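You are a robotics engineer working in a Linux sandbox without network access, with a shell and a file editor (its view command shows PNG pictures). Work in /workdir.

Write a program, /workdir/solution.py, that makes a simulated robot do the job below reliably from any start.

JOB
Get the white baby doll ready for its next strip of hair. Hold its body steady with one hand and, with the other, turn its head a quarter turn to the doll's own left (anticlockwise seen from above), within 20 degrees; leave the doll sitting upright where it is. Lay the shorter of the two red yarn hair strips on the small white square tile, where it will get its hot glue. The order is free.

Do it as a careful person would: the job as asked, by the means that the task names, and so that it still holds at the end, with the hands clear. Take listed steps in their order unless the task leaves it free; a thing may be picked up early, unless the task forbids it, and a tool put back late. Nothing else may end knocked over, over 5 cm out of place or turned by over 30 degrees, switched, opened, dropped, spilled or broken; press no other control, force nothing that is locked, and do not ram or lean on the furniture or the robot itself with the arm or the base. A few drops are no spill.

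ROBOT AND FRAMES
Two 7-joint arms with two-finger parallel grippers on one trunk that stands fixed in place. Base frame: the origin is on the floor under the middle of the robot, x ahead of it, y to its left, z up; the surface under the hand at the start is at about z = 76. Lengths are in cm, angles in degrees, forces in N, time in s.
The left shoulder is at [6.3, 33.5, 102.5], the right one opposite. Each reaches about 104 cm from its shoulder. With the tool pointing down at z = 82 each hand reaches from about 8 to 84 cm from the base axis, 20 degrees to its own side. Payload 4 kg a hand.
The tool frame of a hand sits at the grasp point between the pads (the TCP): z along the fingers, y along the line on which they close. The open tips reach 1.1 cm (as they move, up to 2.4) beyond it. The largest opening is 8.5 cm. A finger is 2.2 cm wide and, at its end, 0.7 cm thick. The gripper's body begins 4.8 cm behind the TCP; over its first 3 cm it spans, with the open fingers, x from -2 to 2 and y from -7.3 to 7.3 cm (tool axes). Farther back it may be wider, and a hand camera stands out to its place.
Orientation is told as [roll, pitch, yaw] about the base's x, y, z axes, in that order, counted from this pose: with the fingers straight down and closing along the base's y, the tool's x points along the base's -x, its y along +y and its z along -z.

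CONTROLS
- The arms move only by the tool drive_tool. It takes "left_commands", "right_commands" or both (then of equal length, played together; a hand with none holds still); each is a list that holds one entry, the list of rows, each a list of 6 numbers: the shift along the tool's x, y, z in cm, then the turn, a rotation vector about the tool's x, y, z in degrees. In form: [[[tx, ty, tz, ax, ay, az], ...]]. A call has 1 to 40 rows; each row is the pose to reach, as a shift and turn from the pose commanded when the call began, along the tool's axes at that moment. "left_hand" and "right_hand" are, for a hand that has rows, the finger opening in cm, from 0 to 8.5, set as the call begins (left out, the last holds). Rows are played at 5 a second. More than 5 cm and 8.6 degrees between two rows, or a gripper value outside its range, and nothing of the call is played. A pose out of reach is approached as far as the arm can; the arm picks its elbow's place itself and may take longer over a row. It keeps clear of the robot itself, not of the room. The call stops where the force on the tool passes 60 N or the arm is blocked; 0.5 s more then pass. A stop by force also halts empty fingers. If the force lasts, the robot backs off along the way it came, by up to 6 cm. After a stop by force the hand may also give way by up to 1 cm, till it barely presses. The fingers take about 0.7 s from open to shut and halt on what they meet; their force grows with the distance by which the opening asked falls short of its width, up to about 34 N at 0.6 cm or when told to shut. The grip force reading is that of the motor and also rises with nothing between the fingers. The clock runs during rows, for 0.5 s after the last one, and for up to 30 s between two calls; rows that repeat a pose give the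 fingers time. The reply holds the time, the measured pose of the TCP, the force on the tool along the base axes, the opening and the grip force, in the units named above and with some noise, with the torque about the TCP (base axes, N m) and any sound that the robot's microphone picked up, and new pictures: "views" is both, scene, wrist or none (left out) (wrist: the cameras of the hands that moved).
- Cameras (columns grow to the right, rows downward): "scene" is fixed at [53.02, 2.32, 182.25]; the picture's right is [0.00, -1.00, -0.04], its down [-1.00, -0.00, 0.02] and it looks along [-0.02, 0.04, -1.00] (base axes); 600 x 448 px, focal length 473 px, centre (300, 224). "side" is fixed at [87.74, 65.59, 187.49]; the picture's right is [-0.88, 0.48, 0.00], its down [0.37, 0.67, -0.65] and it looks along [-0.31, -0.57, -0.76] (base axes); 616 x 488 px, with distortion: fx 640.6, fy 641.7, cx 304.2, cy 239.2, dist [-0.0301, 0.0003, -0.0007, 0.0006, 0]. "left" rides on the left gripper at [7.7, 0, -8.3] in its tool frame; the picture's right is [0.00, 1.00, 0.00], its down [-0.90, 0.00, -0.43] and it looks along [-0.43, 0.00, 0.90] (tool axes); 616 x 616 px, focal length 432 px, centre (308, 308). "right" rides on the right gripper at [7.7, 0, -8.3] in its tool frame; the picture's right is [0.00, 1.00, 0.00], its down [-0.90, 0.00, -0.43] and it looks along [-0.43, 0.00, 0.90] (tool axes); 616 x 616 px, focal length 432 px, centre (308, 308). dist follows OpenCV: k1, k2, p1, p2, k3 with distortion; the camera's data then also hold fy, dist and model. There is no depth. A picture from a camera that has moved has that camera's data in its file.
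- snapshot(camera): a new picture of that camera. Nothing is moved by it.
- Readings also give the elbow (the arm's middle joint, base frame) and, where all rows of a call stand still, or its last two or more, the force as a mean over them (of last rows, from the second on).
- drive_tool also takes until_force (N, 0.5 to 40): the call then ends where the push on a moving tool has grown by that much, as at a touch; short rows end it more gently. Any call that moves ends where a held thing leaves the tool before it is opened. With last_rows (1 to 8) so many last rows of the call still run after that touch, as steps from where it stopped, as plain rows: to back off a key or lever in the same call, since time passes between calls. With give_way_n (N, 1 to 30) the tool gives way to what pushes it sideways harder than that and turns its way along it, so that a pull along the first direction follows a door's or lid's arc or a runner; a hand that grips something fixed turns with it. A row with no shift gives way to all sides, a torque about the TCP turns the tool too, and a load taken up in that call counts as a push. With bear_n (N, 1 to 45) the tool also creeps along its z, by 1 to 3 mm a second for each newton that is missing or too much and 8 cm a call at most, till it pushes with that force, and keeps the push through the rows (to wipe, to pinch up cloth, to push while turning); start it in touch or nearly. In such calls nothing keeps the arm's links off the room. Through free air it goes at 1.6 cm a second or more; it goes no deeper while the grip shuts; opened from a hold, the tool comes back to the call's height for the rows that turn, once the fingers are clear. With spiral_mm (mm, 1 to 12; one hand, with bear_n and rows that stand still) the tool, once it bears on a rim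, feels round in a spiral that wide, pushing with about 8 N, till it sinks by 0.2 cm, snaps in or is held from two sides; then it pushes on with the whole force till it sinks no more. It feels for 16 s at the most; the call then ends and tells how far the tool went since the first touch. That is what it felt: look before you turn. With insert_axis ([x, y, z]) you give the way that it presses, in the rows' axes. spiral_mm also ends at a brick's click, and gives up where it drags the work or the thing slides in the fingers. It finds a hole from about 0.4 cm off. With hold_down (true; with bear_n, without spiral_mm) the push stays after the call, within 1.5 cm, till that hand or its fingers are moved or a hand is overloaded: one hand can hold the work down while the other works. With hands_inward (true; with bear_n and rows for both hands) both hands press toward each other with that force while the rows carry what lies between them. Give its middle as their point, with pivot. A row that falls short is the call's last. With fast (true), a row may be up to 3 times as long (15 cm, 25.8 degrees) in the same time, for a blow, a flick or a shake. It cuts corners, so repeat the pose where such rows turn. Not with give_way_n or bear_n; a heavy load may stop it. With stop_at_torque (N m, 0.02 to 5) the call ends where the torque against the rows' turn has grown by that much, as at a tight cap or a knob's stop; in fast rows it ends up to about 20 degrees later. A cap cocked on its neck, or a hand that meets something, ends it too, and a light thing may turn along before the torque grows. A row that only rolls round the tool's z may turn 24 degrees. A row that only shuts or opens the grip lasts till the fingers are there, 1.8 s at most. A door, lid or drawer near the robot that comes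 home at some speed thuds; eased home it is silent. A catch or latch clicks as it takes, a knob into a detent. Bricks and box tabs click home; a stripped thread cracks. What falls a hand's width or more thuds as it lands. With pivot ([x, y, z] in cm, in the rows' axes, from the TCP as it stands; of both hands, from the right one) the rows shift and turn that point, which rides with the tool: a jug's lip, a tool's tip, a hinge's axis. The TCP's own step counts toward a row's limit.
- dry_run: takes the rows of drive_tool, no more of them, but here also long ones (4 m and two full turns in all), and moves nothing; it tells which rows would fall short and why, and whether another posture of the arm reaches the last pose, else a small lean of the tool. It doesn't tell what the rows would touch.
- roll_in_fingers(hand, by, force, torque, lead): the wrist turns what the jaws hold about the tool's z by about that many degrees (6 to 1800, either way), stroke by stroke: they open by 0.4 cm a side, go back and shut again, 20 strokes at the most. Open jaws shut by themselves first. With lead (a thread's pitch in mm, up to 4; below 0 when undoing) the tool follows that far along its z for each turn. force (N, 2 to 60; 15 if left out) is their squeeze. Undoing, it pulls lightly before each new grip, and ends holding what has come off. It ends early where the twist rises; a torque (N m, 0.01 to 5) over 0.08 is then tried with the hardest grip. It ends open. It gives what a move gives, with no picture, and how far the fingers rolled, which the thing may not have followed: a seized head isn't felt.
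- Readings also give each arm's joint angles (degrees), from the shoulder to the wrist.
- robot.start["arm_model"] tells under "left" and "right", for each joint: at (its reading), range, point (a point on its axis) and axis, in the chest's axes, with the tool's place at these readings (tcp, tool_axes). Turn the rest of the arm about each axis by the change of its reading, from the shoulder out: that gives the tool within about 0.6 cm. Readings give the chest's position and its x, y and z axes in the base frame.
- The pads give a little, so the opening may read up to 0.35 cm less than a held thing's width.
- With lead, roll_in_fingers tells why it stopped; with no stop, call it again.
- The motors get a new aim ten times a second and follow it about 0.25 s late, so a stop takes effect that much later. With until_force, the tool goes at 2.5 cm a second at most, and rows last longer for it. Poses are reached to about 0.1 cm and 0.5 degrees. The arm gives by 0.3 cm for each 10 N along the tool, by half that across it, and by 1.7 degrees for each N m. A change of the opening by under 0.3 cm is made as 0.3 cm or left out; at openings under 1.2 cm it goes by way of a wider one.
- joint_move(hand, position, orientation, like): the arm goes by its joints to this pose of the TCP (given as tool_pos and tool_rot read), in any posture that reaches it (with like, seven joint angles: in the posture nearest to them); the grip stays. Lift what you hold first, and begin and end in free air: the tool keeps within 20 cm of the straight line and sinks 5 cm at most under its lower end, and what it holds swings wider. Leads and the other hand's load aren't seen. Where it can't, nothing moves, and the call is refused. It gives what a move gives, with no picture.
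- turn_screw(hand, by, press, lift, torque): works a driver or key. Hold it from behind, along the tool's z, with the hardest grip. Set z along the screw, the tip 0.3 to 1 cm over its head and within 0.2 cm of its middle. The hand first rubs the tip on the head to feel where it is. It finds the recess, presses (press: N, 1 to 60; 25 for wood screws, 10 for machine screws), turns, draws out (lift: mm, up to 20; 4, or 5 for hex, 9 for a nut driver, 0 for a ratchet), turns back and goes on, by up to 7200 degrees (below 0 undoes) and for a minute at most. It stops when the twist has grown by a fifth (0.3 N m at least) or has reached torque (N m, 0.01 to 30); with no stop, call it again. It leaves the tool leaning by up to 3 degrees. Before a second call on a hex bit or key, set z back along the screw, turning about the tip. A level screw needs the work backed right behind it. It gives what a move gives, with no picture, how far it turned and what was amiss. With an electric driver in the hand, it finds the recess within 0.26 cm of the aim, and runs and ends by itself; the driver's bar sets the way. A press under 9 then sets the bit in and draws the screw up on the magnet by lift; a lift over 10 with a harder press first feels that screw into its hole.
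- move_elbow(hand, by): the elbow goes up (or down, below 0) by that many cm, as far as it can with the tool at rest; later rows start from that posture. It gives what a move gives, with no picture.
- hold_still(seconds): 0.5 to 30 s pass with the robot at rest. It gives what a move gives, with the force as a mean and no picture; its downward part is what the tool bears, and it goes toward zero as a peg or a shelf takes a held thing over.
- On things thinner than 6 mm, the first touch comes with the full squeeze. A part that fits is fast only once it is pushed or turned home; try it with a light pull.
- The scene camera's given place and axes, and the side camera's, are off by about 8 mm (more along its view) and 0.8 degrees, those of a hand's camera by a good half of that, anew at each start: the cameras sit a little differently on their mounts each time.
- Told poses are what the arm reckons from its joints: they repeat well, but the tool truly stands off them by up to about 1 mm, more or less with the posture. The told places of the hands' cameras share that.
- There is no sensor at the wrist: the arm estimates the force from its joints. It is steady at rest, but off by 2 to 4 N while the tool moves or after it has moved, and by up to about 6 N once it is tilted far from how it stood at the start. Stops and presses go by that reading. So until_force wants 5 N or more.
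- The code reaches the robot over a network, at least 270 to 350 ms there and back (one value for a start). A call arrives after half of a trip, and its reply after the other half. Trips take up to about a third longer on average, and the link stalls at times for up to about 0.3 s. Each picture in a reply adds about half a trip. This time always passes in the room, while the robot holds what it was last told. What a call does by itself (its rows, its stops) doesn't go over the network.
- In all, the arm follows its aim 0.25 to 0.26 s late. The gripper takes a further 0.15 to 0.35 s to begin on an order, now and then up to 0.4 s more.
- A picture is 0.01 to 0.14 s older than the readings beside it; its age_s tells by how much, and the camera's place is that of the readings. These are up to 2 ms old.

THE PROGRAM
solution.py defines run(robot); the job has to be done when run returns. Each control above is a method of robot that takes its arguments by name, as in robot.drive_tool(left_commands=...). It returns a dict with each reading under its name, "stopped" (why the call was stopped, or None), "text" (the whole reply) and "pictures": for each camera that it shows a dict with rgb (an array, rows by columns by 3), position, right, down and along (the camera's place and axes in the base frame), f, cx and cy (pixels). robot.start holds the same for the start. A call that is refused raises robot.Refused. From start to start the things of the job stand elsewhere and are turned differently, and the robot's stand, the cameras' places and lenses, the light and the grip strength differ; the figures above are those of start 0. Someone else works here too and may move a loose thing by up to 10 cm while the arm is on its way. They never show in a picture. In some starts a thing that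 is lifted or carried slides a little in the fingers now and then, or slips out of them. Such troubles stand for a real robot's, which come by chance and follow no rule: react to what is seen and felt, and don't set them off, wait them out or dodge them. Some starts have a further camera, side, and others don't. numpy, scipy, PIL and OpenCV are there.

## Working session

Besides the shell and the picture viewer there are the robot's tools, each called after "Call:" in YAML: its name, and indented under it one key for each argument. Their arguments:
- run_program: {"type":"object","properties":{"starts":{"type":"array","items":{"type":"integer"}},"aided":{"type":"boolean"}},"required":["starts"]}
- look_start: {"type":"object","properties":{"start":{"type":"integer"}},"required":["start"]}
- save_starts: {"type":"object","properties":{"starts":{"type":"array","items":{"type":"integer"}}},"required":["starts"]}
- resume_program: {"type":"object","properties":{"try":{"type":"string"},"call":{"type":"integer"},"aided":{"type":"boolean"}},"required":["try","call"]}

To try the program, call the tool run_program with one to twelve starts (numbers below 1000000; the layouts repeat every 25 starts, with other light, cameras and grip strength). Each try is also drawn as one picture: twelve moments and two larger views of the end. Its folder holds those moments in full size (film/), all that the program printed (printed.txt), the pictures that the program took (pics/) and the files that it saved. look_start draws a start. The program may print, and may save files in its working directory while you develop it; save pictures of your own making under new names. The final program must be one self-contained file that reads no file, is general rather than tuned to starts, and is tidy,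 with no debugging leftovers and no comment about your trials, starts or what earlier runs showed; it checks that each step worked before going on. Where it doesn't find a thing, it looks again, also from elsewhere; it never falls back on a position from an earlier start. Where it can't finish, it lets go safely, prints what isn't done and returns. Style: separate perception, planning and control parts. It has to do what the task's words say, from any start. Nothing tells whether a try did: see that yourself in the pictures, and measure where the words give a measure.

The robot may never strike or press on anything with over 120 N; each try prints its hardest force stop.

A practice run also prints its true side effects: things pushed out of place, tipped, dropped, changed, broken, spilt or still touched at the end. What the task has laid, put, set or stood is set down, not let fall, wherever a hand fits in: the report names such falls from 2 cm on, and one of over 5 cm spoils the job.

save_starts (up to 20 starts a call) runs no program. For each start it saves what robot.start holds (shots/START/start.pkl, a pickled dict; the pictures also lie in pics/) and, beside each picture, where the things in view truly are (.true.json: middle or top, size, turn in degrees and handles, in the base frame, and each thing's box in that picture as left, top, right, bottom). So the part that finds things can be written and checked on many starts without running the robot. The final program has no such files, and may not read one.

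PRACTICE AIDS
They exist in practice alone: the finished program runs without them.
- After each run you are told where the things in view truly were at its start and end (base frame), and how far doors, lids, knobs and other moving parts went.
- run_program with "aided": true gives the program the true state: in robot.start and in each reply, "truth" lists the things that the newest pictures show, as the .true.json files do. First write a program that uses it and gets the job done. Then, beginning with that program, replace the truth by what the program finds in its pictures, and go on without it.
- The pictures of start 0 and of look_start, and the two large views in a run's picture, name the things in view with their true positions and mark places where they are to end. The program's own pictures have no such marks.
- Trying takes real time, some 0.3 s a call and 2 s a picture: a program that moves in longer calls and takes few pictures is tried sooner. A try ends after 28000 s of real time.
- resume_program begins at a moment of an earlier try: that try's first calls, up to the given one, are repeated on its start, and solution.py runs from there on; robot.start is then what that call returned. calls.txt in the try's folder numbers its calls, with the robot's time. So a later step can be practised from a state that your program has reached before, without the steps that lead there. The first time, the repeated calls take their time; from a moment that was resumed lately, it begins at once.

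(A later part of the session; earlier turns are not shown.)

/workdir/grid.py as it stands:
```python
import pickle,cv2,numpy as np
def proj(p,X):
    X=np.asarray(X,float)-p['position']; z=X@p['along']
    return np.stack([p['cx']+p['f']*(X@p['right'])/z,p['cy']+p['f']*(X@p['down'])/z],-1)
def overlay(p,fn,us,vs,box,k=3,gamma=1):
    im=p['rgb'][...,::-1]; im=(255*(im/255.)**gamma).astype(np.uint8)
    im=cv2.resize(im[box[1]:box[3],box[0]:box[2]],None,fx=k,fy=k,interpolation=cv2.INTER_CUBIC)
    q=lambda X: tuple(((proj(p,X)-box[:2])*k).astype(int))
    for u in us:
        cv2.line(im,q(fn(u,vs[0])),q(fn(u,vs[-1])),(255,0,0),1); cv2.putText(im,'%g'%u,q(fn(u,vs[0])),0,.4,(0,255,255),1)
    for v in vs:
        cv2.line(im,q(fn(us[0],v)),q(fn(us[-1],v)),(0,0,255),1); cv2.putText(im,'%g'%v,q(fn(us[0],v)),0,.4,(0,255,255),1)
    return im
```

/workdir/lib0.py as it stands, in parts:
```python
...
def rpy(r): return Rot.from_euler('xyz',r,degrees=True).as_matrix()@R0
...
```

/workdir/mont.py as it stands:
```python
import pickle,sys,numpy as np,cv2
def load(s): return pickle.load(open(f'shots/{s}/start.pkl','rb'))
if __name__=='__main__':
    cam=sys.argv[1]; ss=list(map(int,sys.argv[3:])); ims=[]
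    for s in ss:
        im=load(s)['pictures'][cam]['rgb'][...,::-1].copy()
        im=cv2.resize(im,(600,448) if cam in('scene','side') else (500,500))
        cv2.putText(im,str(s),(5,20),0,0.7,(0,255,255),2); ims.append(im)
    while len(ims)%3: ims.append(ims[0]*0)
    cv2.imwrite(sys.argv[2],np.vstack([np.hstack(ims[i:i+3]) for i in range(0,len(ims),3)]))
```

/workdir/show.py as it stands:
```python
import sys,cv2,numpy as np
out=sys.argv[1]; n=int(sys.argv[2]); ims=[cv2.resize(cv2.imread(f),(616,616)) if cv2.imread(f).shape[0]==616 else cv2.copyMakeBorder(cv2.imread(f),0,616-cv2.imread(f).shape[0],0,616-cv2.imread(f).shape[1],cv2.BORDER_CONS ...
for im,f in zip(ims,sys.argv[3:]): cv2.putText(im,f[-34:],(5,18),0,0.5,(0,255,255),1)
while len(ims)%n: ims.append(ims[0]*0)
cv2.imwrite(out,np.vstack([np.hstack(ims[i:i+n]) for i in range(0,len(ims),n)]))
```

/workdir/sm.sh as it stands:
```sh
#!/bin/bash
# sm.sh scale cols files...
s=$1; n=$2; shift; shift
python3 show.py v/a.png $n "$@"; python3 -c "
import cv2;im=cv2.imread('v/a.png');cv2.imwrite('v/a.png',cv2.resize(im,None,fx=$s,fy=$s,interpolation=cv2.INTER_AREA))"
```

Call:
run_program:
  starts: [0]
  aided: true

```text
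start 0: the program ran to its end; ended at 40 s after 25 calls; force stops 0; side effects: none; picture: runs/007_start0/film.png
truly, at the start (base frame, cm): baby doll middle [58.8, -10.0, 79.5], turned -90.0 degrees; doll head middle [59.0, -10.0, 86.0], turned to -0.0 degrees (shut 0.0, open 90.0); yarn hair strip middle [80.3, 3.7, 76.1], its own corners [[79.2, 9.2, 76.1], [77.0, 0.7, 76.1], [83.5, 1.0, 76.1], [84.0, 6.7, 76.1]], 100% lying open; drip tile middle [45.0, 8.0, 76.3], turned -90.0 degrees; doll right arm middle [60.6, -13.5, 80.5], turned to -0.0 degrees (shut 0.0, open 60.0); doll left arm middle [60.6, -6.5, 80.5], turned to -0.0 degrees (shut 0.0, open 60.0); doll right leg middle [61.9, -12.5, 77.1], turned to -0.0 degrees (shut 0.0, open 80.0); doll left leg middle [61.9, -7.5, 77.1], turned to -0.0 degrees (shut 0.0, open 80.0)
truly, at the end (base frame, cm): baby doll middle [58.8, -10.0, 79.5], turned -90.0 degrees; doll head middle [59.0, -10.0, 86.0], turned to -0.0 degrees (shut 0.0, open 90.0); yarn hair strip middle [43.7, 9.3, 76.7], its own corners [[46.6, 12.4, 76.4], [39.9, 10.8, 76.1], [43.0, 5.2, 76.7], [47.9, 7.6, 76.9]], 100% lying open; drip tile middle [45.0, 8.0, 76.3], turned -90.0 degrees; silicone finger cap middle [59.8, 10.8, 76.7], turned 161.0 degrees; doll left arm middle [60.6, -6.5, 80.5], turned to -0.0 degrees (shut 0.0, open 60.0); silicone finger cap middle [65.0, 12.3, 76.7], turned -137.0 degrees; doll left leg middle [61.9, -7.5, 77.1], turned to -0.0 degrees (shut 0.0, open 80.0); doll right arm middle [60.6, -13.5, 80.5], turned to -0.0 degrees (shut 0.0, open 60.0); silicone finger cap middle [68.0, 20.1, 76.7], turned -161.0 degrees; doll right leg middle [61.9, -12.5, 77.1], turned to -0.0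 degrees (shut 0.0, open 80.0); glue gun trigger middle [71.3, 25.0, 77.7], turned to -0.0 degrees (shut 0.0, open 17.0); yarn end middle [76.2, 14.0, 76.1], its own corners [[75.2, 15.8, 76.1], [76.6, 11.9, 76.1], [76.9, 12.0, 76.1], [76.3, 14.7, 76.1]], 100% lying open; hot glue gun middle [72.9, 24.2, 77.7], turned -30.0 degrees; glue gun switch middle [72.2, 29.4, 79.5], slid to 0.8 (shut 0.0, open 0.8); loaded glue stick middle [68.3, 33.7, 77.7], slid to 0.0 (shut 0.0, open 11.0)
truly, parts that move: doll head turns from 0 (shut) to 90 (open) degrees: -0 at the start, -0 to -0 on the way, -0 at the end; doll right arm turns from 0 (shut) to 60 (open) degrees: -0 at the start, -0 to -0 on the way, -0 at the end; doll left arm turns from 0 (shut) to 60 (open) degrees: -0 at the start, -0 to -0 on the way, -0 at the end; doll right leg turns from 0 (shut) to 80 (open) degrees: -0 at the start, -0 to -0 on the way, -0 at the end; doll left leg turns from 0 (shut) to 80 (open) degrees: -0 at the start, -0 to -0 on the way, -0 at the end; glue gun stand turns from 70 (shut) to 0 (open) degrees: 0 at the start, 0 to 0 on the way, 0 at the end; glue gun trigger turns from 0 (shut) to 17 (open) degrees: -0 at the start, -0 to -0 on the way, -0 at the end; glue gun switch slides from 0 (shut) to 8 (open) mm: 8 at the start, 8 to 8 on the way, 8 at the end
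.9, 2.3, 56.2, 5.5, 58.2, 158.9] F [1.6, -2.2, -0.6] gap 8.53 0.0 t 3.1 None
left -> [80.8  6.7 79.4] err 0.09 0.1 q [22.2, 68.3, 2.6, 39.2, 4.0, 53.4, 161.6] F [1.3, -2.4, -0.5] gap 2.16 0.1 t 5.4 None
rel [80.93, 6.68, 78.82] F [1.4, -2.6, 2.3] gap 2.16 0.0 t 8.1 stopped in row 7 (left hand): the force on the tool changed by as much as was asked; the commanded pose now lies on the row's line, as far along as the tool got
rel [81.32, 6.58, 78.77] F [-0.3, -1.2, 8.5] gap 0.28 4.2 t 15.4 None
   TRUTH [80.5, 4.1, 76.2] 77.6 [[79.6, 7.4, 76.4], [77.2, 1.8, 76.1], [83.7, 1.8, 76.1], [83.5, 7.1, 76.1]] 0.93
left -> [81.3  4.6 83.8] err 0.82 0.2 q [23.5, 68.8, 2.3, 31.5, 4.7, 60.8, 160.6] F [1.4, -1.6, -0.7] gap 0.24 3.3 t 17.9 None
   TRUTH [80.1, 2.8, 78.2] 81.4 [[79.2, 5.2, 80.2], [77.0, 1.2, 76.2], [83.4, 1.4, 76.9], [82.9, 4.8, 80.3]] 0.67
left -> [78.3  3.6 90.8] err 0.10 0.3 q [25.0, 61.1, 1.8, 34.2, 5.4, 66.0, 159.4] F [2.4, -0.6, 0.0] gap 0.24 3.8 t 20.6 None
   TRUTH [77.8, 3.6, 85.2] 89.2 [[76.6, 4.4, 87.9], [75.5, 4.7, 82.3], [81.0, 2.6, 83.8], [80.1, 3.8, 88.1]] 0.25
left -> [41.3  3.9 90.1] err 0.07 0.1 q [11.1, 23.2, -34.8, 117.0, 28.0, 25.7, 160.2] F [0.9, -1.4, 1.7] gap 0.2 33.5 t 25.6 None
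   TRUTH [40.5, 4.9, 84.6] 88.8 [[40.5, 5.5, 87.5], [40.7, 7.9, 82.3], [40.7, 2.0, 82.2], [41.8, 2.1, 87.2]] 0.28
left -> [41.6  4.3 86.6] err 0.07 0.0 q [15.1, 26.6, -28.8, 119.8, 33.4, 19.1, 155.8] F [0.9, 0.4, -0.1] gap 0.2 33.6 t 28.3 None
   TRUTH [40.9, 5.3, 81.0] 85.2 [[40.8, 5.9, 83.9], [41.3, 8.2, 78.8], [41.1, 2.4, 78.7], [42.1, 2.5, 83.7]] 0.27
left -> [44.5  7.1 83.6] err 0.03 0.1 q [10.0, 31.5, -28.1, 120.1, 40.7, 15.1, 154.9] F [1.7, -0.9, 0.1] gap 0.2 33.8 t 30.6 None
   TRUTH [42.1, 7.2, 78.6] 82.0 [[43.6, 8.7, 80.9], [40.1, 9.0, 76.1], [42.1, 4.2, 76.7], [44.9, 5.3, 80.6]] 0.56
left -> [46.8  9.5 79.6] err 0.02 0.1 q [8.6, 37.1, -23.5, 120.1, 51.6, 9.3, 149.5] F [-0.8, -1.6, 1.5] gap 0.2 33.6 t 33.2 None
   TRUTH [43.5, 9.1, 76.8] 78.1 [[45.4, 10.7, 77.3], [39.9, 10.8, 76.1], [43.0, 5.3, 76.7], [47.5, 7.7, 77.2]] 0.87
rel [46.76, 9.45, 79.67] F [-0.8, -1.3, 0.6] gap 2.48 0.1 t 36.1 None
   TRUTH [43.7, 9.3, 76.7] 77.9 [[46.6, 12.3, 76.5], [39.9, 10.9, 76.1], [43.0, 5.2, 76.7], [47.8, 7.6, 77.1]] 1.0
left -> [45.   8.  88.3] err 0.08 0.1 q [-3.1, 29.4, -44.0, 116.5, 38.6, 26.1, 158.8] F [-0.3, -1.0, 0.4] gap 2.48 0.1 t 38.5 None
   TRUTH [43.7, 9.3, 76.7] 77.8 [[46.6, 12.4, 76.4], [39.9, 10.8, 76.1], [43.0, 5.2, 76.7], [47.9, 7.6, 76.9]] 1.0
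```

```bash
cd /workdir; P=runs/007_start0/pics; ./sm.sh .7 4 $(ls $P/*.png | grep -v 000_ | grep left)
```

```text
(no output)
```

View /workdir/v/a.png

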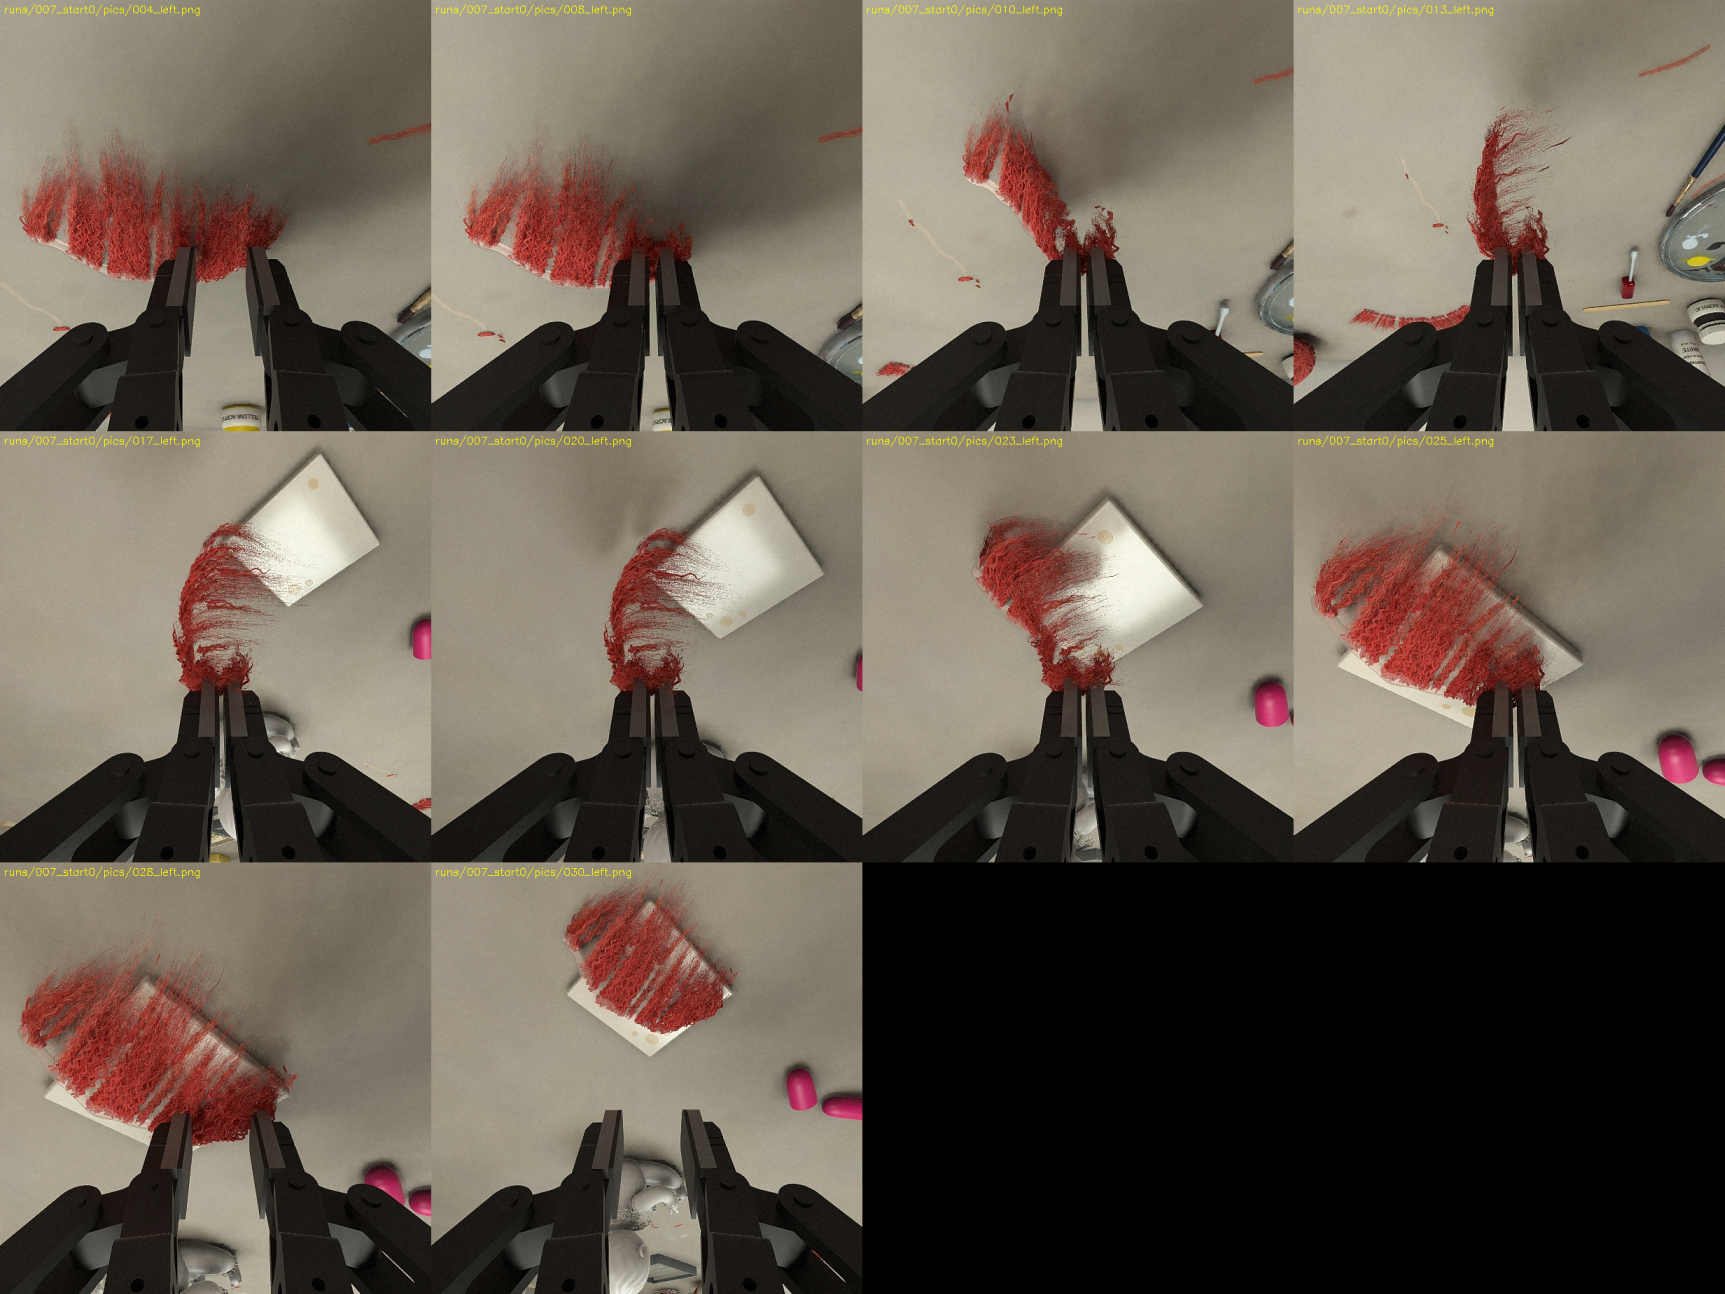

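```bash
cd /workdir; python3 - <<'E'
from mont import *
ims=[]
for s in range(40):
    d=load(s)['pictures']
    for c in('left','right'):
        im=cv2.resize(d[c]['rgb'][...,::-1],(190,190),interpolation=cv2.INTER_AREA); cv2.putText(im,f'{s}{c[0]}',(3,14),0,.5,(255,0,0),1); ims.append(im)
cv2.imwrite('v/a.png',np.vstack([np.hstack(ims[i:i+10]) for i in range(0,80,10)]))
E
```

```text
(no output)
```

View /workdir/v/a.png

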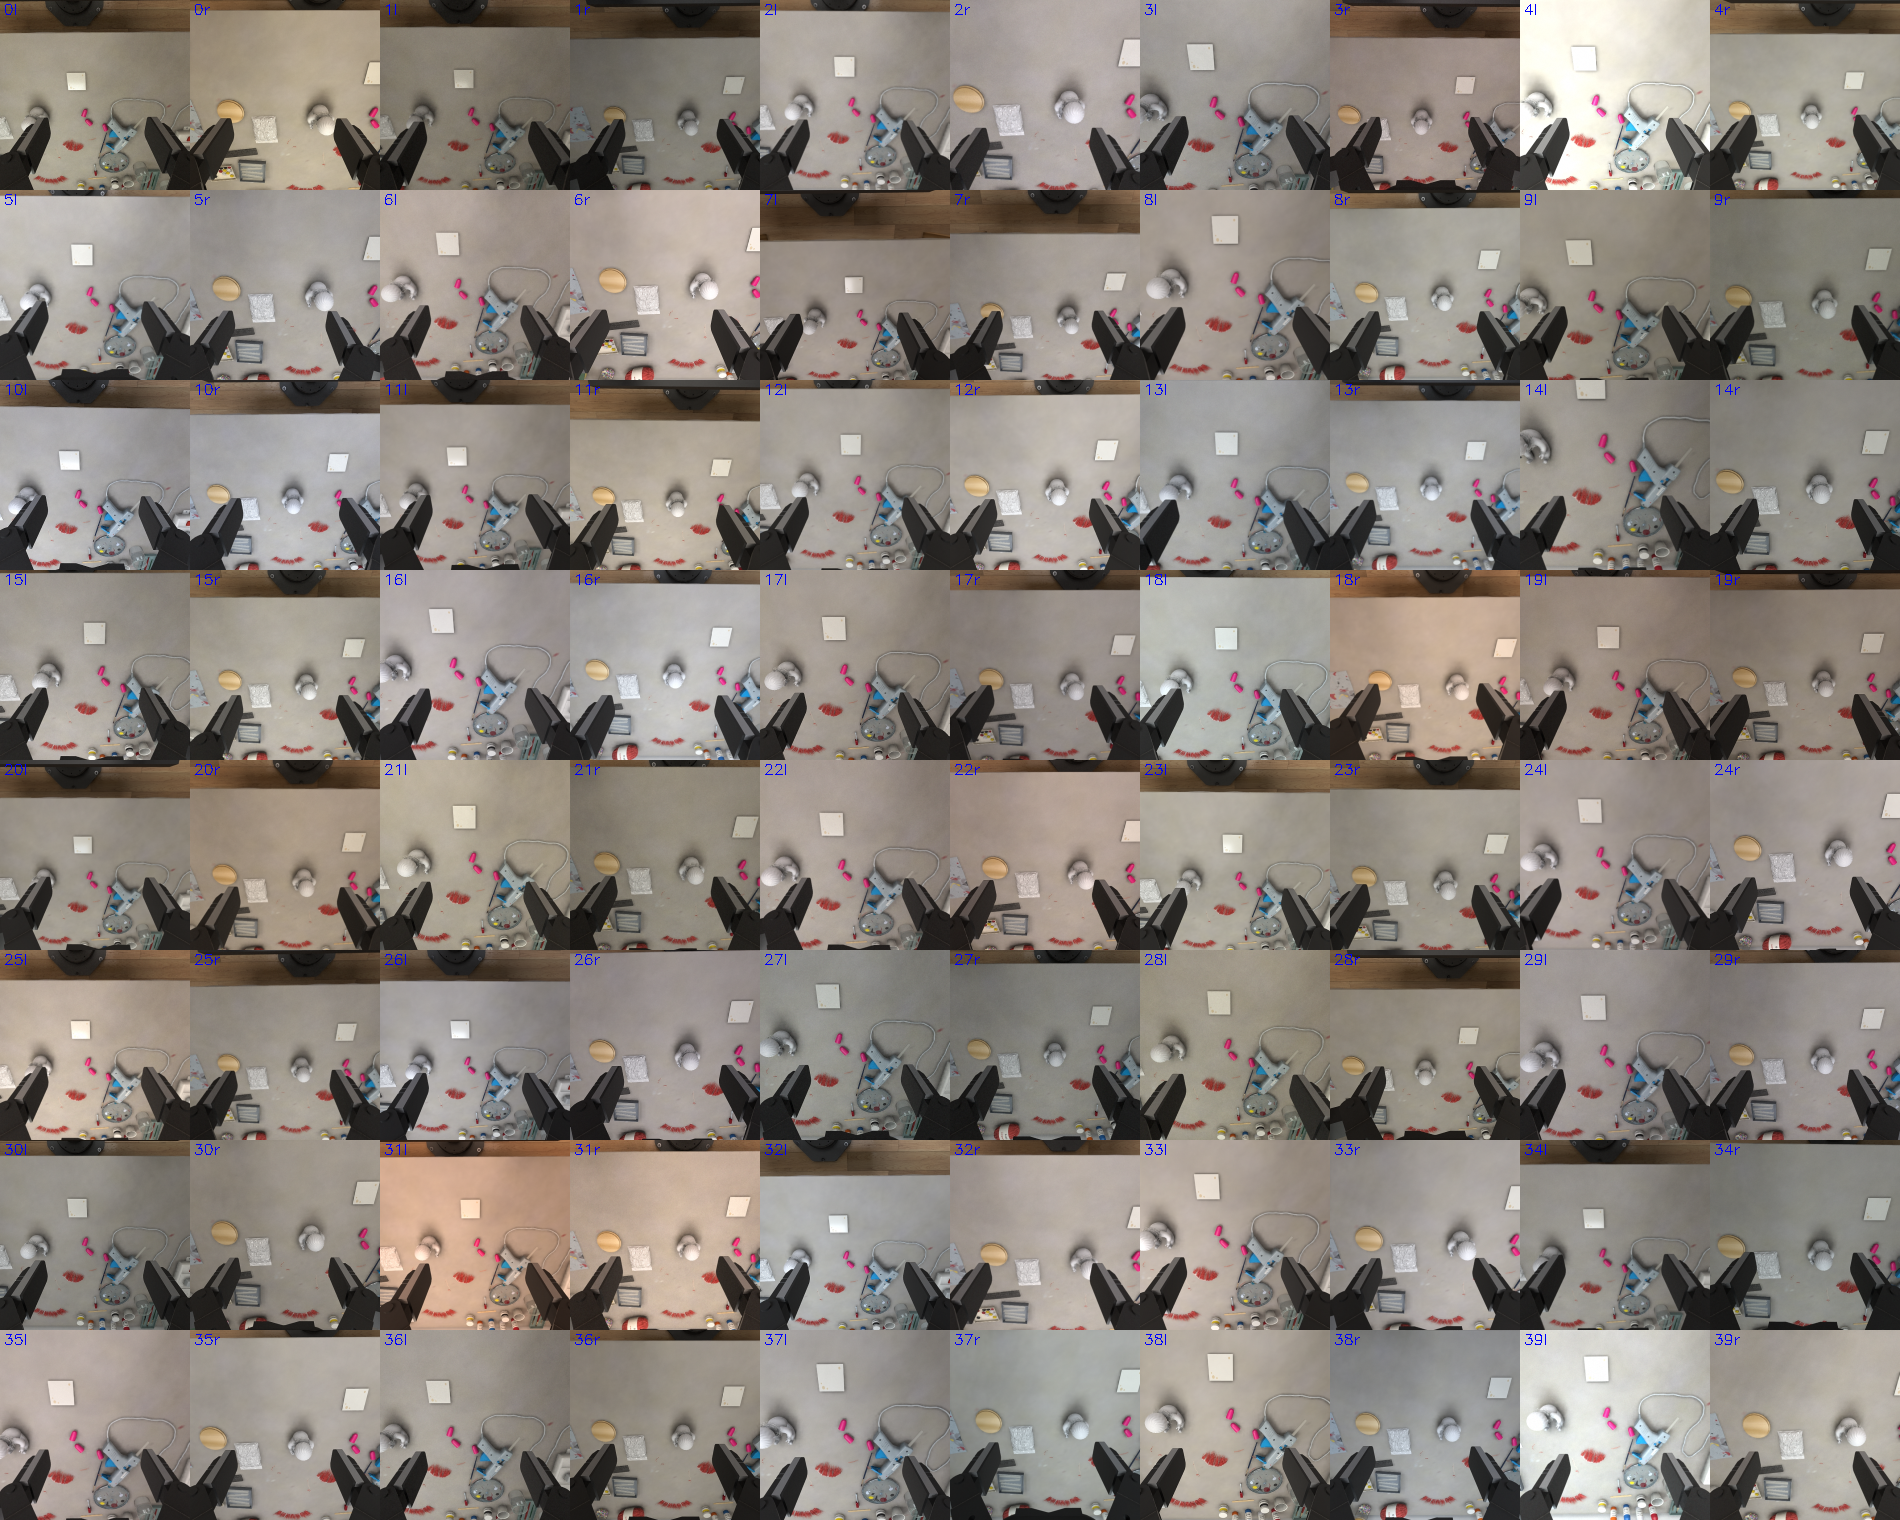

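```bash
cd /workdir; cat > t2.py <<'E'
from mont import *
from grid import proj
from lib0 import *
ims=[]
for s,h in[(0,'left'),(0,'right'),(4,'left'),(1,'left'),(7,'right'),(14,'left')]:
    d=load(s); p=d['pictures'][h]; P=np.array(d[h+'_tool_pos']); R=rpy(d[h+'_tool_rot'])
    print(R.T@(p['position']-P), R.T@p['along'],R.T@p['right'])
    im=(255*(p['rgb'][340:,:,::-1]/255.)**.6).astype(np.uint8); k=1.5
    im=cv2.resize(im,None,fx=k,fy=k,interpolation=cv2.INTER_CUBIC)
    for sg in(-1,1):
        for y in(4.265,4.965):
            q=proj(p,P+np.array([[1.1,sg*y,1.1],[-1.1,sg*y,1.1],[-1.1,sg*y,-2.65],[1.1,sg*y,-2.65]])@R.T)
            cv2.polylines(im,[((q-[0,340])*k).astype(np.int32)],True,(0,255,0),1)
    ims.append(im)
cv2.imwrite('v/a.png',np.vstack([np.hstack(ims[i:i+2]) for i in range(0,6,2)]))
E
python3 t2.py
```

```text
[ 7.69 -0.03 -8.25] [-4.307e-01 -1.000e-04  9.025e-01] [3.e-04 1.e+00 3.e-04]
[ 7.70033706  0.09769468 -8.34984221] [-4.31397372e-01 -6.87705248e-05  9.02201254e-01] [8.90667255e-04 1.00000355e+00 5.45335401e-04]
[ 7.69449774  0.04659579 -8.24658314] [-0.42897595  0.00104595  0.90325267] [-4.52224131e-04  1.00000232e+00 -1.40079141e-03]
[ 7.68550777  0.033439   -8.28342635] [-0.42882702  0.00144881  0.90344982] [ 0.00125292  1.00000371 -0.00100219]
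[ 7.62 -0.05 -8.37] [-4.298e-01  3.000e-04  9.030e-01] [ 4.e-04  1.e+00 -1.e-04]
[ 7.69  0.05 -8.27] [-0.431  -0.0011  0.9023] [-7.e-04  1.e+00  8.e-04]
```

View /workdir/v/a.png

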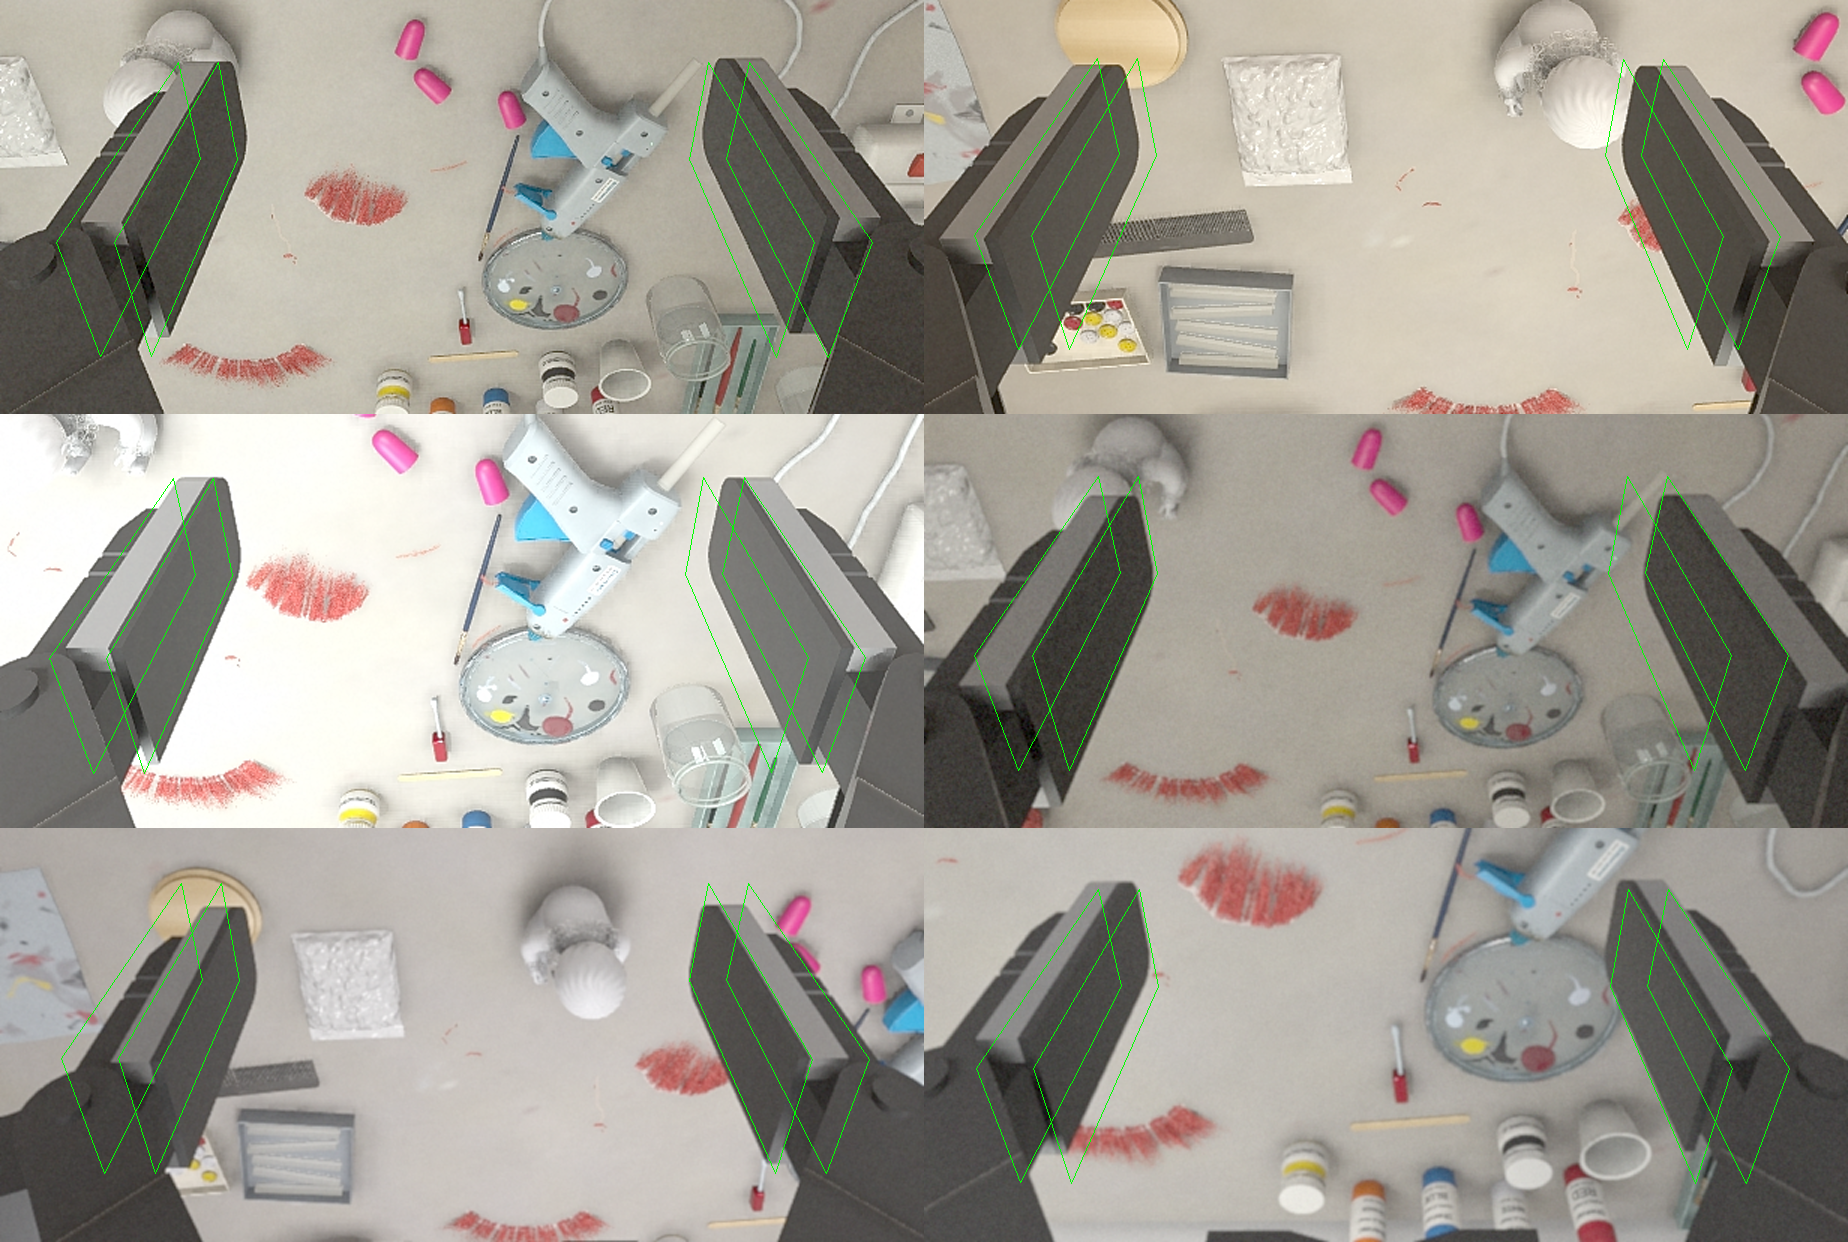

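```bash
mkdir -p /workdir/src; cd /workdir; cat > src/p0_head.py <<'E'
"""Turn the doll's head a quarter turn and lay the shorter yarn strip on the tile.

The file has four parts: perception (pictures to places), planning (places to
hand poses), control (poses to robot calls) and the job itself.
Lengths are in cm, angles in degrees, places in the robot's base frame.
"""

from dataclasses import dataclass, replace
from functools import cached_property

import cv2
import numpy as np
from scipy import ndimage
from scipy.spatial.transform import Rotation

TABLE_Z = 76.0
UP = np.array([0.0, 0.0, 1.0])
HANDS = ("left", "right")


def direction(heading):
    """The level unit vector with that heading."""
    return np.array([np.cos(np.radians(heading)), np.sin(np.radians(heading)), 0.0])


def heading_of(vector):
    return float(np.degrees(np.arctan2(vector[1], vector[0])))


def wrap(angle, period=360.0):
    """The same angle, brought within half a period of zero."""
    return (angle + period / 2) % period - period / 2


def turn_about(axis, angle):
    return Rotation.from_euler(axis, angle, degrees=True).as_matrix()


def level_distance(a, b):
    return float(np.linalg.norm(np.subtract(a, b)[:2]))


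def grid_of(*axes):
    """All combinations of the values on the axes, one to a row."""
    return np.stack(np.meshgrid(*axes, indexing="ij"), -1).reshape(-1, len(axes))
E
cat > src/p1_view.py <<'E'


# =============================================================================
# Perception
# =============================================================================

CAMERA_IN_TOOL = np.array([7.7, 0.0, -8.3])
CAMERA_AXES_IN_TOOL = np.array([[0.0, 1.0, 0.0], [-0.9026, 0.0, -0.4305], [-0.4305, 0.0, 0.9026]])
FULL_OPENING = 8.5


def sample(image, pixels):
    """The image's values at (column, row) places of any shape; zero outside it."""
    flat = pixels.reshape(-1, 2).astype(np.float32)
    count = len(flat)
    flat = np.pad(flat, ((0, -count % 1024), (0, 0))).reshape(-1, 1024, 2)
    values = cv2.remap(image, flat, None, cv2.INTER_LINEAR, borderValue=0)
    return values.reshape(-1, *image.shape[2:])[:count].reshape(pixels.shape[:-1] + image.shape[2:])


class View:
    """A picture with its camera's geometry, and the feature images made from it."""

    def __init__(self, picture, mount_shift=None):
        self.rgb = np.asarray(picture["rgb"])[..., :3]
        self.axes = np.array([picture["right"], picture["down"], picture["along"]], float)
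        self.origin = np.array(picture["position"], float)
        if mount_shift is not None:
            self.origin += mount_shift @ self.axes
        self.focal = np.array([picture["f"], picture.get("fy", picture["f"])], float)
        self.centre = np.array([picture["cx"], picture["cy"]], float) - 0.5
        self.distortion = picture.get("dist")
        self._edges = {}

    def pixels_of_rays(self, rays):
        """Pixels of points given in the camera's own axes; far outside for those behind it."""
        depth = rays[..., 2:]
        xy = np.where(depth > 0.1, rays[..., :2] / np.maximum(depth, 0.1), 9.0)
        if self.distortion is not None:
            k1, k2, p1, p2, k3 = self.distortion
            x, y = xy[..., 0], xy[..., 1]
            r2 = np.minimum(x * x + y * y, 2.0)
            gain = 1 + r2 * (k1 + r2 * (k2 + r2 * k3))
            xy = np.stack([x * gain + 2 * p1 * x * y + p2 * (r2 + 2 * x * x),
                           y * gain + 2 * p2 * x * y + p1 * (r2 + 2 * y * y)], -1)
        return xy * self.focal + self.centre

    def project(self, points):
        return self.pixels_of_rays((np.asarray(points, float) - self.origin) @ self.axes.T)

    def shows(self, points, margin=2):
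        pixels = self.project(points)
        size = np.array(self.rgb.shape[1::-1])
        return np.all((pixels >= margin) & (pixels < size - 1 - margin), -1)

    def pixels_per_cm(self, point):
        return self.focal[0] / np.linalg.norm(point - self.origin)

    @cached_property
    def balanced(self):
        """Colours as shares of the table mat's colour, which fills most of any view."""
        colours = self.rgb.astype(np.float32) + 4
        coarse = colours[::4, ::4].reshape(-1, 3)
        light = coarse.sum(1)
        return colours / np.median(coarse[light >= np.percentile(light, 45)], axis=0)

    def slopes(self, blur):
        """Slopes of the log colours along columns and rows, and the slope that mere grain has."""
        smooth = np.log(cv2.GaussianBlur(self.balanced, (0, 0), blur) + 0.1)
        along_u = cv2.Sobel(smooth, cv2.CV_32F, 1, 0, scale=1 / 8)
        along_v = cv2.Sobel(smooth, cv2.CV_32F, 0, 1, scale=1 / 8)
        grain = np.median(np.hypot(along_u, along_v)[::3, ::3])
        return along_u, along_v, float(max(grain, 0.002 / blur))

    def edges(self, blur):
        """Edge field blind to which side is lighter: the slope's doubled angle, of length up to 1."""
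        if blur not in self._edges:
            u, v, grain = self.slopes(blur)
            energy = (u * u + v * v).mean(2) + (4 * grain) ** 2
            self._edges[blur] = np.dstack([(u * u - v * v).mean(2), (2 * u * v).mean(2)]) / energy[..., None]
        return self._edges[blur]

    def lightward(self, blur):
        """Edge field that points to the lighter side, of length up to 1."""
        u, v, grain = self.slopes(blur)
        slope = np.dstack([u.mean(2), v.mean(2)])
        return slope / np.sqrt((slope ** 2).sum(2, keepdims=True) + (8 * grain) ** 2)

    @cached_property
    def redness(self):
        """How much of each pixel is red yarn, from 0 to 1; pink and brown count as none."""
        red, green, blue = np.moveaxis(cv2.GaussianBlur(self.balanced, (0, 0), 0.8), 2, 0)
        excess = red - green
        hue = (blue - green) / np.maximum(excess, 1e-3)
        share = (excess / (red + green + 0.1) - 0.05) / 0.25
        return (np.clip(share, 0, 1) * ((hue > -0.35) & (hue < 0.22))).astype(np.float32)


def unit(vectors):
    return vectors / np.maximum(np.linalg.norm(vectors, axis=-1, keepdims=True), 1e-9)


def measure_mount_shift(picture):
    """How far a hand camera sits off its told place, in its own axes, from its open fingers' outline."""
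    view = View(picture)
    field = view.lightward(1.2)
    share = np.linspace(0, 1, 8)[:, None]
    points, tangents, outward = [], [], []
    for side in (-1, 1):
        face = side * FULL_OPENING / 2
        for start, end, out in (((1.02, face + side * 0.1, 0.93), (1.02, face + side * 0.6, 0.93), (1, 0, 0)),
                                ((0.6, face, 1.1), (-0.5, face, 1.1), (0, -side, 0)),
                                ((-1.1, face, 0.4), (-1.1, face, -2.2), (0, -side, 0))):
            points.append(start + share * np.subtract(end, start))
            tangents.append(np.tile(np.subtract(end, start), (len(share), 1)))
            outward.append(np.tile(out, (len(share), 1)))
    points, tangents, outward = (np.vstack(part) @ CAMERA_AXES_IN_TOOL.T for part in (points, tangents, outward))
    points -= CAMERA_AXES_IN_TOOL @ CAMERA_IN_TOOL
    pixels = view.pixels_of_rays(points)
    normals = unit(view.pixels_of_rays(points + 0.01 * tangents) - pixels)[:, ::-1] * [1, -1]
    normals *= np.sign((normals * (view.pixels_of_rays(points + 0.01 * outward) - pixels)).sum(1, keepdims=True))
    shift = np.zeros(3)
    for reach, count in ((1.1, 29), (0.1, 11)):
        shifts = shift + grid_of(*[np.linspace(-reach, reach, count)] * 3)
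        scores = (sample(field, view.pixels_of_rays(points - shifts[:, None])) * normals).sum(2).mean(1)
        shift = shifts[np.argmax(scores)]
    return shift, float(scores.max())
E
cat > dev.py <<'E'
import glob,pickle,json,os,time
exec(''.join(open(f).read() for f in sorted(glob.glob('/workdir/src/p*.py'))))
np.set_printoptions(precision=2,suppress=True,linewidth=170)
def load(s): return pickle.load(open(f'/workdir/shots/{s}/start.pkl','rb'))
def truth(s):
    T={}
    for f in glob.glob(f'/workdir/shots/{s}/pics/*.true.json'):
        for t in json.load(open(f))['things']: T[t['name']]=t
    return T
def loadpic(f):
    p=json.load(open(f[:-4]+'.json')); p['rgb']=cv2.imread(f)[...,::-1].copy(); return p
def montage(ims,n,f='/workdir/v/a.png',size=None):
    if size: ims=[cv2.resize(i,size,interpolation=cv2.INTER_AREA) for i in ims]
    while len(ims)%n: ims.append(ims[0]*0)
    cv2.imwrite(f,np.vstack([np.hstack(ims[i:i+n]) for i in range(0,len(ims),n)]))
E
python3 - <<'E'
from dev import *
S=[]
t=time.time()
for s in range(40):
    d=load(s)
    r=[measure_mount_shift(d['pictures'][h]) for h in HANDS]
    print(s,r[0][0],'%.2f'%r[0][1],r[1][0],'%.2f'%r[1][1]); S+=[r[0][0],r[1][0]]
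S=np.array(S); print(S.mean(0),S.std(0),(time.time()-t)/80)
E
```

```text
0 [-0.24  0.22  0.08] 0.93 [0.1  0.24 0.79] 0.98
1 [-0.22  0.02  0.92] 0.95 [-0.55  0.   -0.26] 0.97
2 [ 0.   -0.1  -0.35] 0.91 [ 0.47 -0.49  0.79] 0.98
3 [-0.22  0.37  0.43] 0.92 [ 0.    0.06 -0.94] 0.97
4 [-0.24  0.2   0.33] 0.99 [-0.02  0.45  0.33] 0.98
5 [ 0.02  0.69 -0.06] 0.92 [ 0.43 -0.18 -0.35] 0.97
6 [-0.06  0.28 -0.53] 0.98 [0.39 0.18 0.96] 0.99
7 [ 0.45 -0.31  0.  ] 0.91 [-0.24 -0.22 -0.55] 0.98
8 [-0.2   0.39  1.14] 0.73 [-0.33 -0.08  0.29] 0.99
9 [0.02 0.31 0.06] 0.98 [0.2  0.41 0.51] 0.97
10 [ 0.18  0.2  -0.39] 0.82 [-0.53  0.18  0.31] 0.98
11 [-0.39  0.39 -0.1 ] 0.95 [-0.2  -0.29  0.57] 0.93
12 [-0.02  0.16 -0.1 ] 0.96 [ 0.18  0.02 -0.16] 0.98
13 [0.33 0.16 1.2 ] 0.89 [0.14 0.   0.14] 0.98
14 [0.16 0.33 0.06] 0.96 [ 0.    0.02 -0.14] 0.99
15 [ 0.14  0.14 -0.41] 0.86 [-0.41 -0.49 -0.06] 0.98
16 [-0.29  0.1  -0.02] 0.99 [ 0.02 -0.31  0.73] 0.99
17 [ 0.26 -0.33 -0.33] 0.98 [0.26 0.41 0.35] 0.97
18 [0.29 0.12 0.3 ] 0.98 [-0.29  0.55  0.28] 0.98
19 [ 0.02 -0.08  0.37] 0.86 [ 0.37 -0.18  1.02] 0.99
20 [-0.22  0.14 -0.39] 0.97 [-0.31 -0.53  0.39] 0.97
21 [-0.27 -0.26 -0.33] 0.97 [0.08 0.26 0.  ] 0.95
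22 [-0.22  0.02 -0.61] 0.97 [0.06 0.02 0.28] 0.98
23 [ 0.08 -0.73  0.02] 0.97 [ 0.37 -0.22  0.92] 0.94
24 [0.31 0.22 0.8 ] 0.99 [ 0.1   0.18 -0.16] 0.99
25 [ 0.02  0.22 -0.18] 0.88 [ 0.14 -0.08 -0.12] 0.93
26 [-0.06 -0.29 -0.02] 0.99 [-0.57  0.37  0.26] 0.94
27 [-0.1   0.33 -0.51] 0.96 [-0.06  0.33 -0.04] 0.97
28 [-0.22 -0.14  1.18] 0.93 [-0.49  0.16 -0.73] 0.98
29 [0.08 0.12 0.39] 0.96 [ 0.41 -0.04 -0.04] 0.96
30 [-0.04 -0.04  0.23] 0.97 [ 0.06  0.04 -0.8 ] 0.98
31 [-0.31 -0.27  0.08] 0.98 [-0.39  0.26  0.  ] 0.97
32 [-0.14 -0.22 -0.02] 0.94 [ 0.37 -0.18  0.53] 0.98
33 [0.1  0.22 0.04] 0.99 [-0.24  0.04 -0.45] 0.99
34 [0.12 0.47 0.26] 0.95 [0.14 0.61 0.06] 0.97
35 [-0.06 -0.06 -0.45] 0.98 [ 0.08 -0.02 -0.08] 0.99
36 [ 0.1  -0.18 -0.12] 0.98 [0.04 0.51 0.2 ] 0.99
37 [ 0.02 -0.55  0.22] 0.96 [-0.16  0.61 -0.22] 0.99
38 [0.08 0.22 0.43] 0.99 [ 0.27  0.28 -0.02] 0.99
39 [-0.08 -0.41 -0.45] 0.93 [-0.16 -0.2  -0.16] 0.98
[-0.01  0.06  0.1 ] [0.25 0.29 0.47] 0.10953095257282257
```

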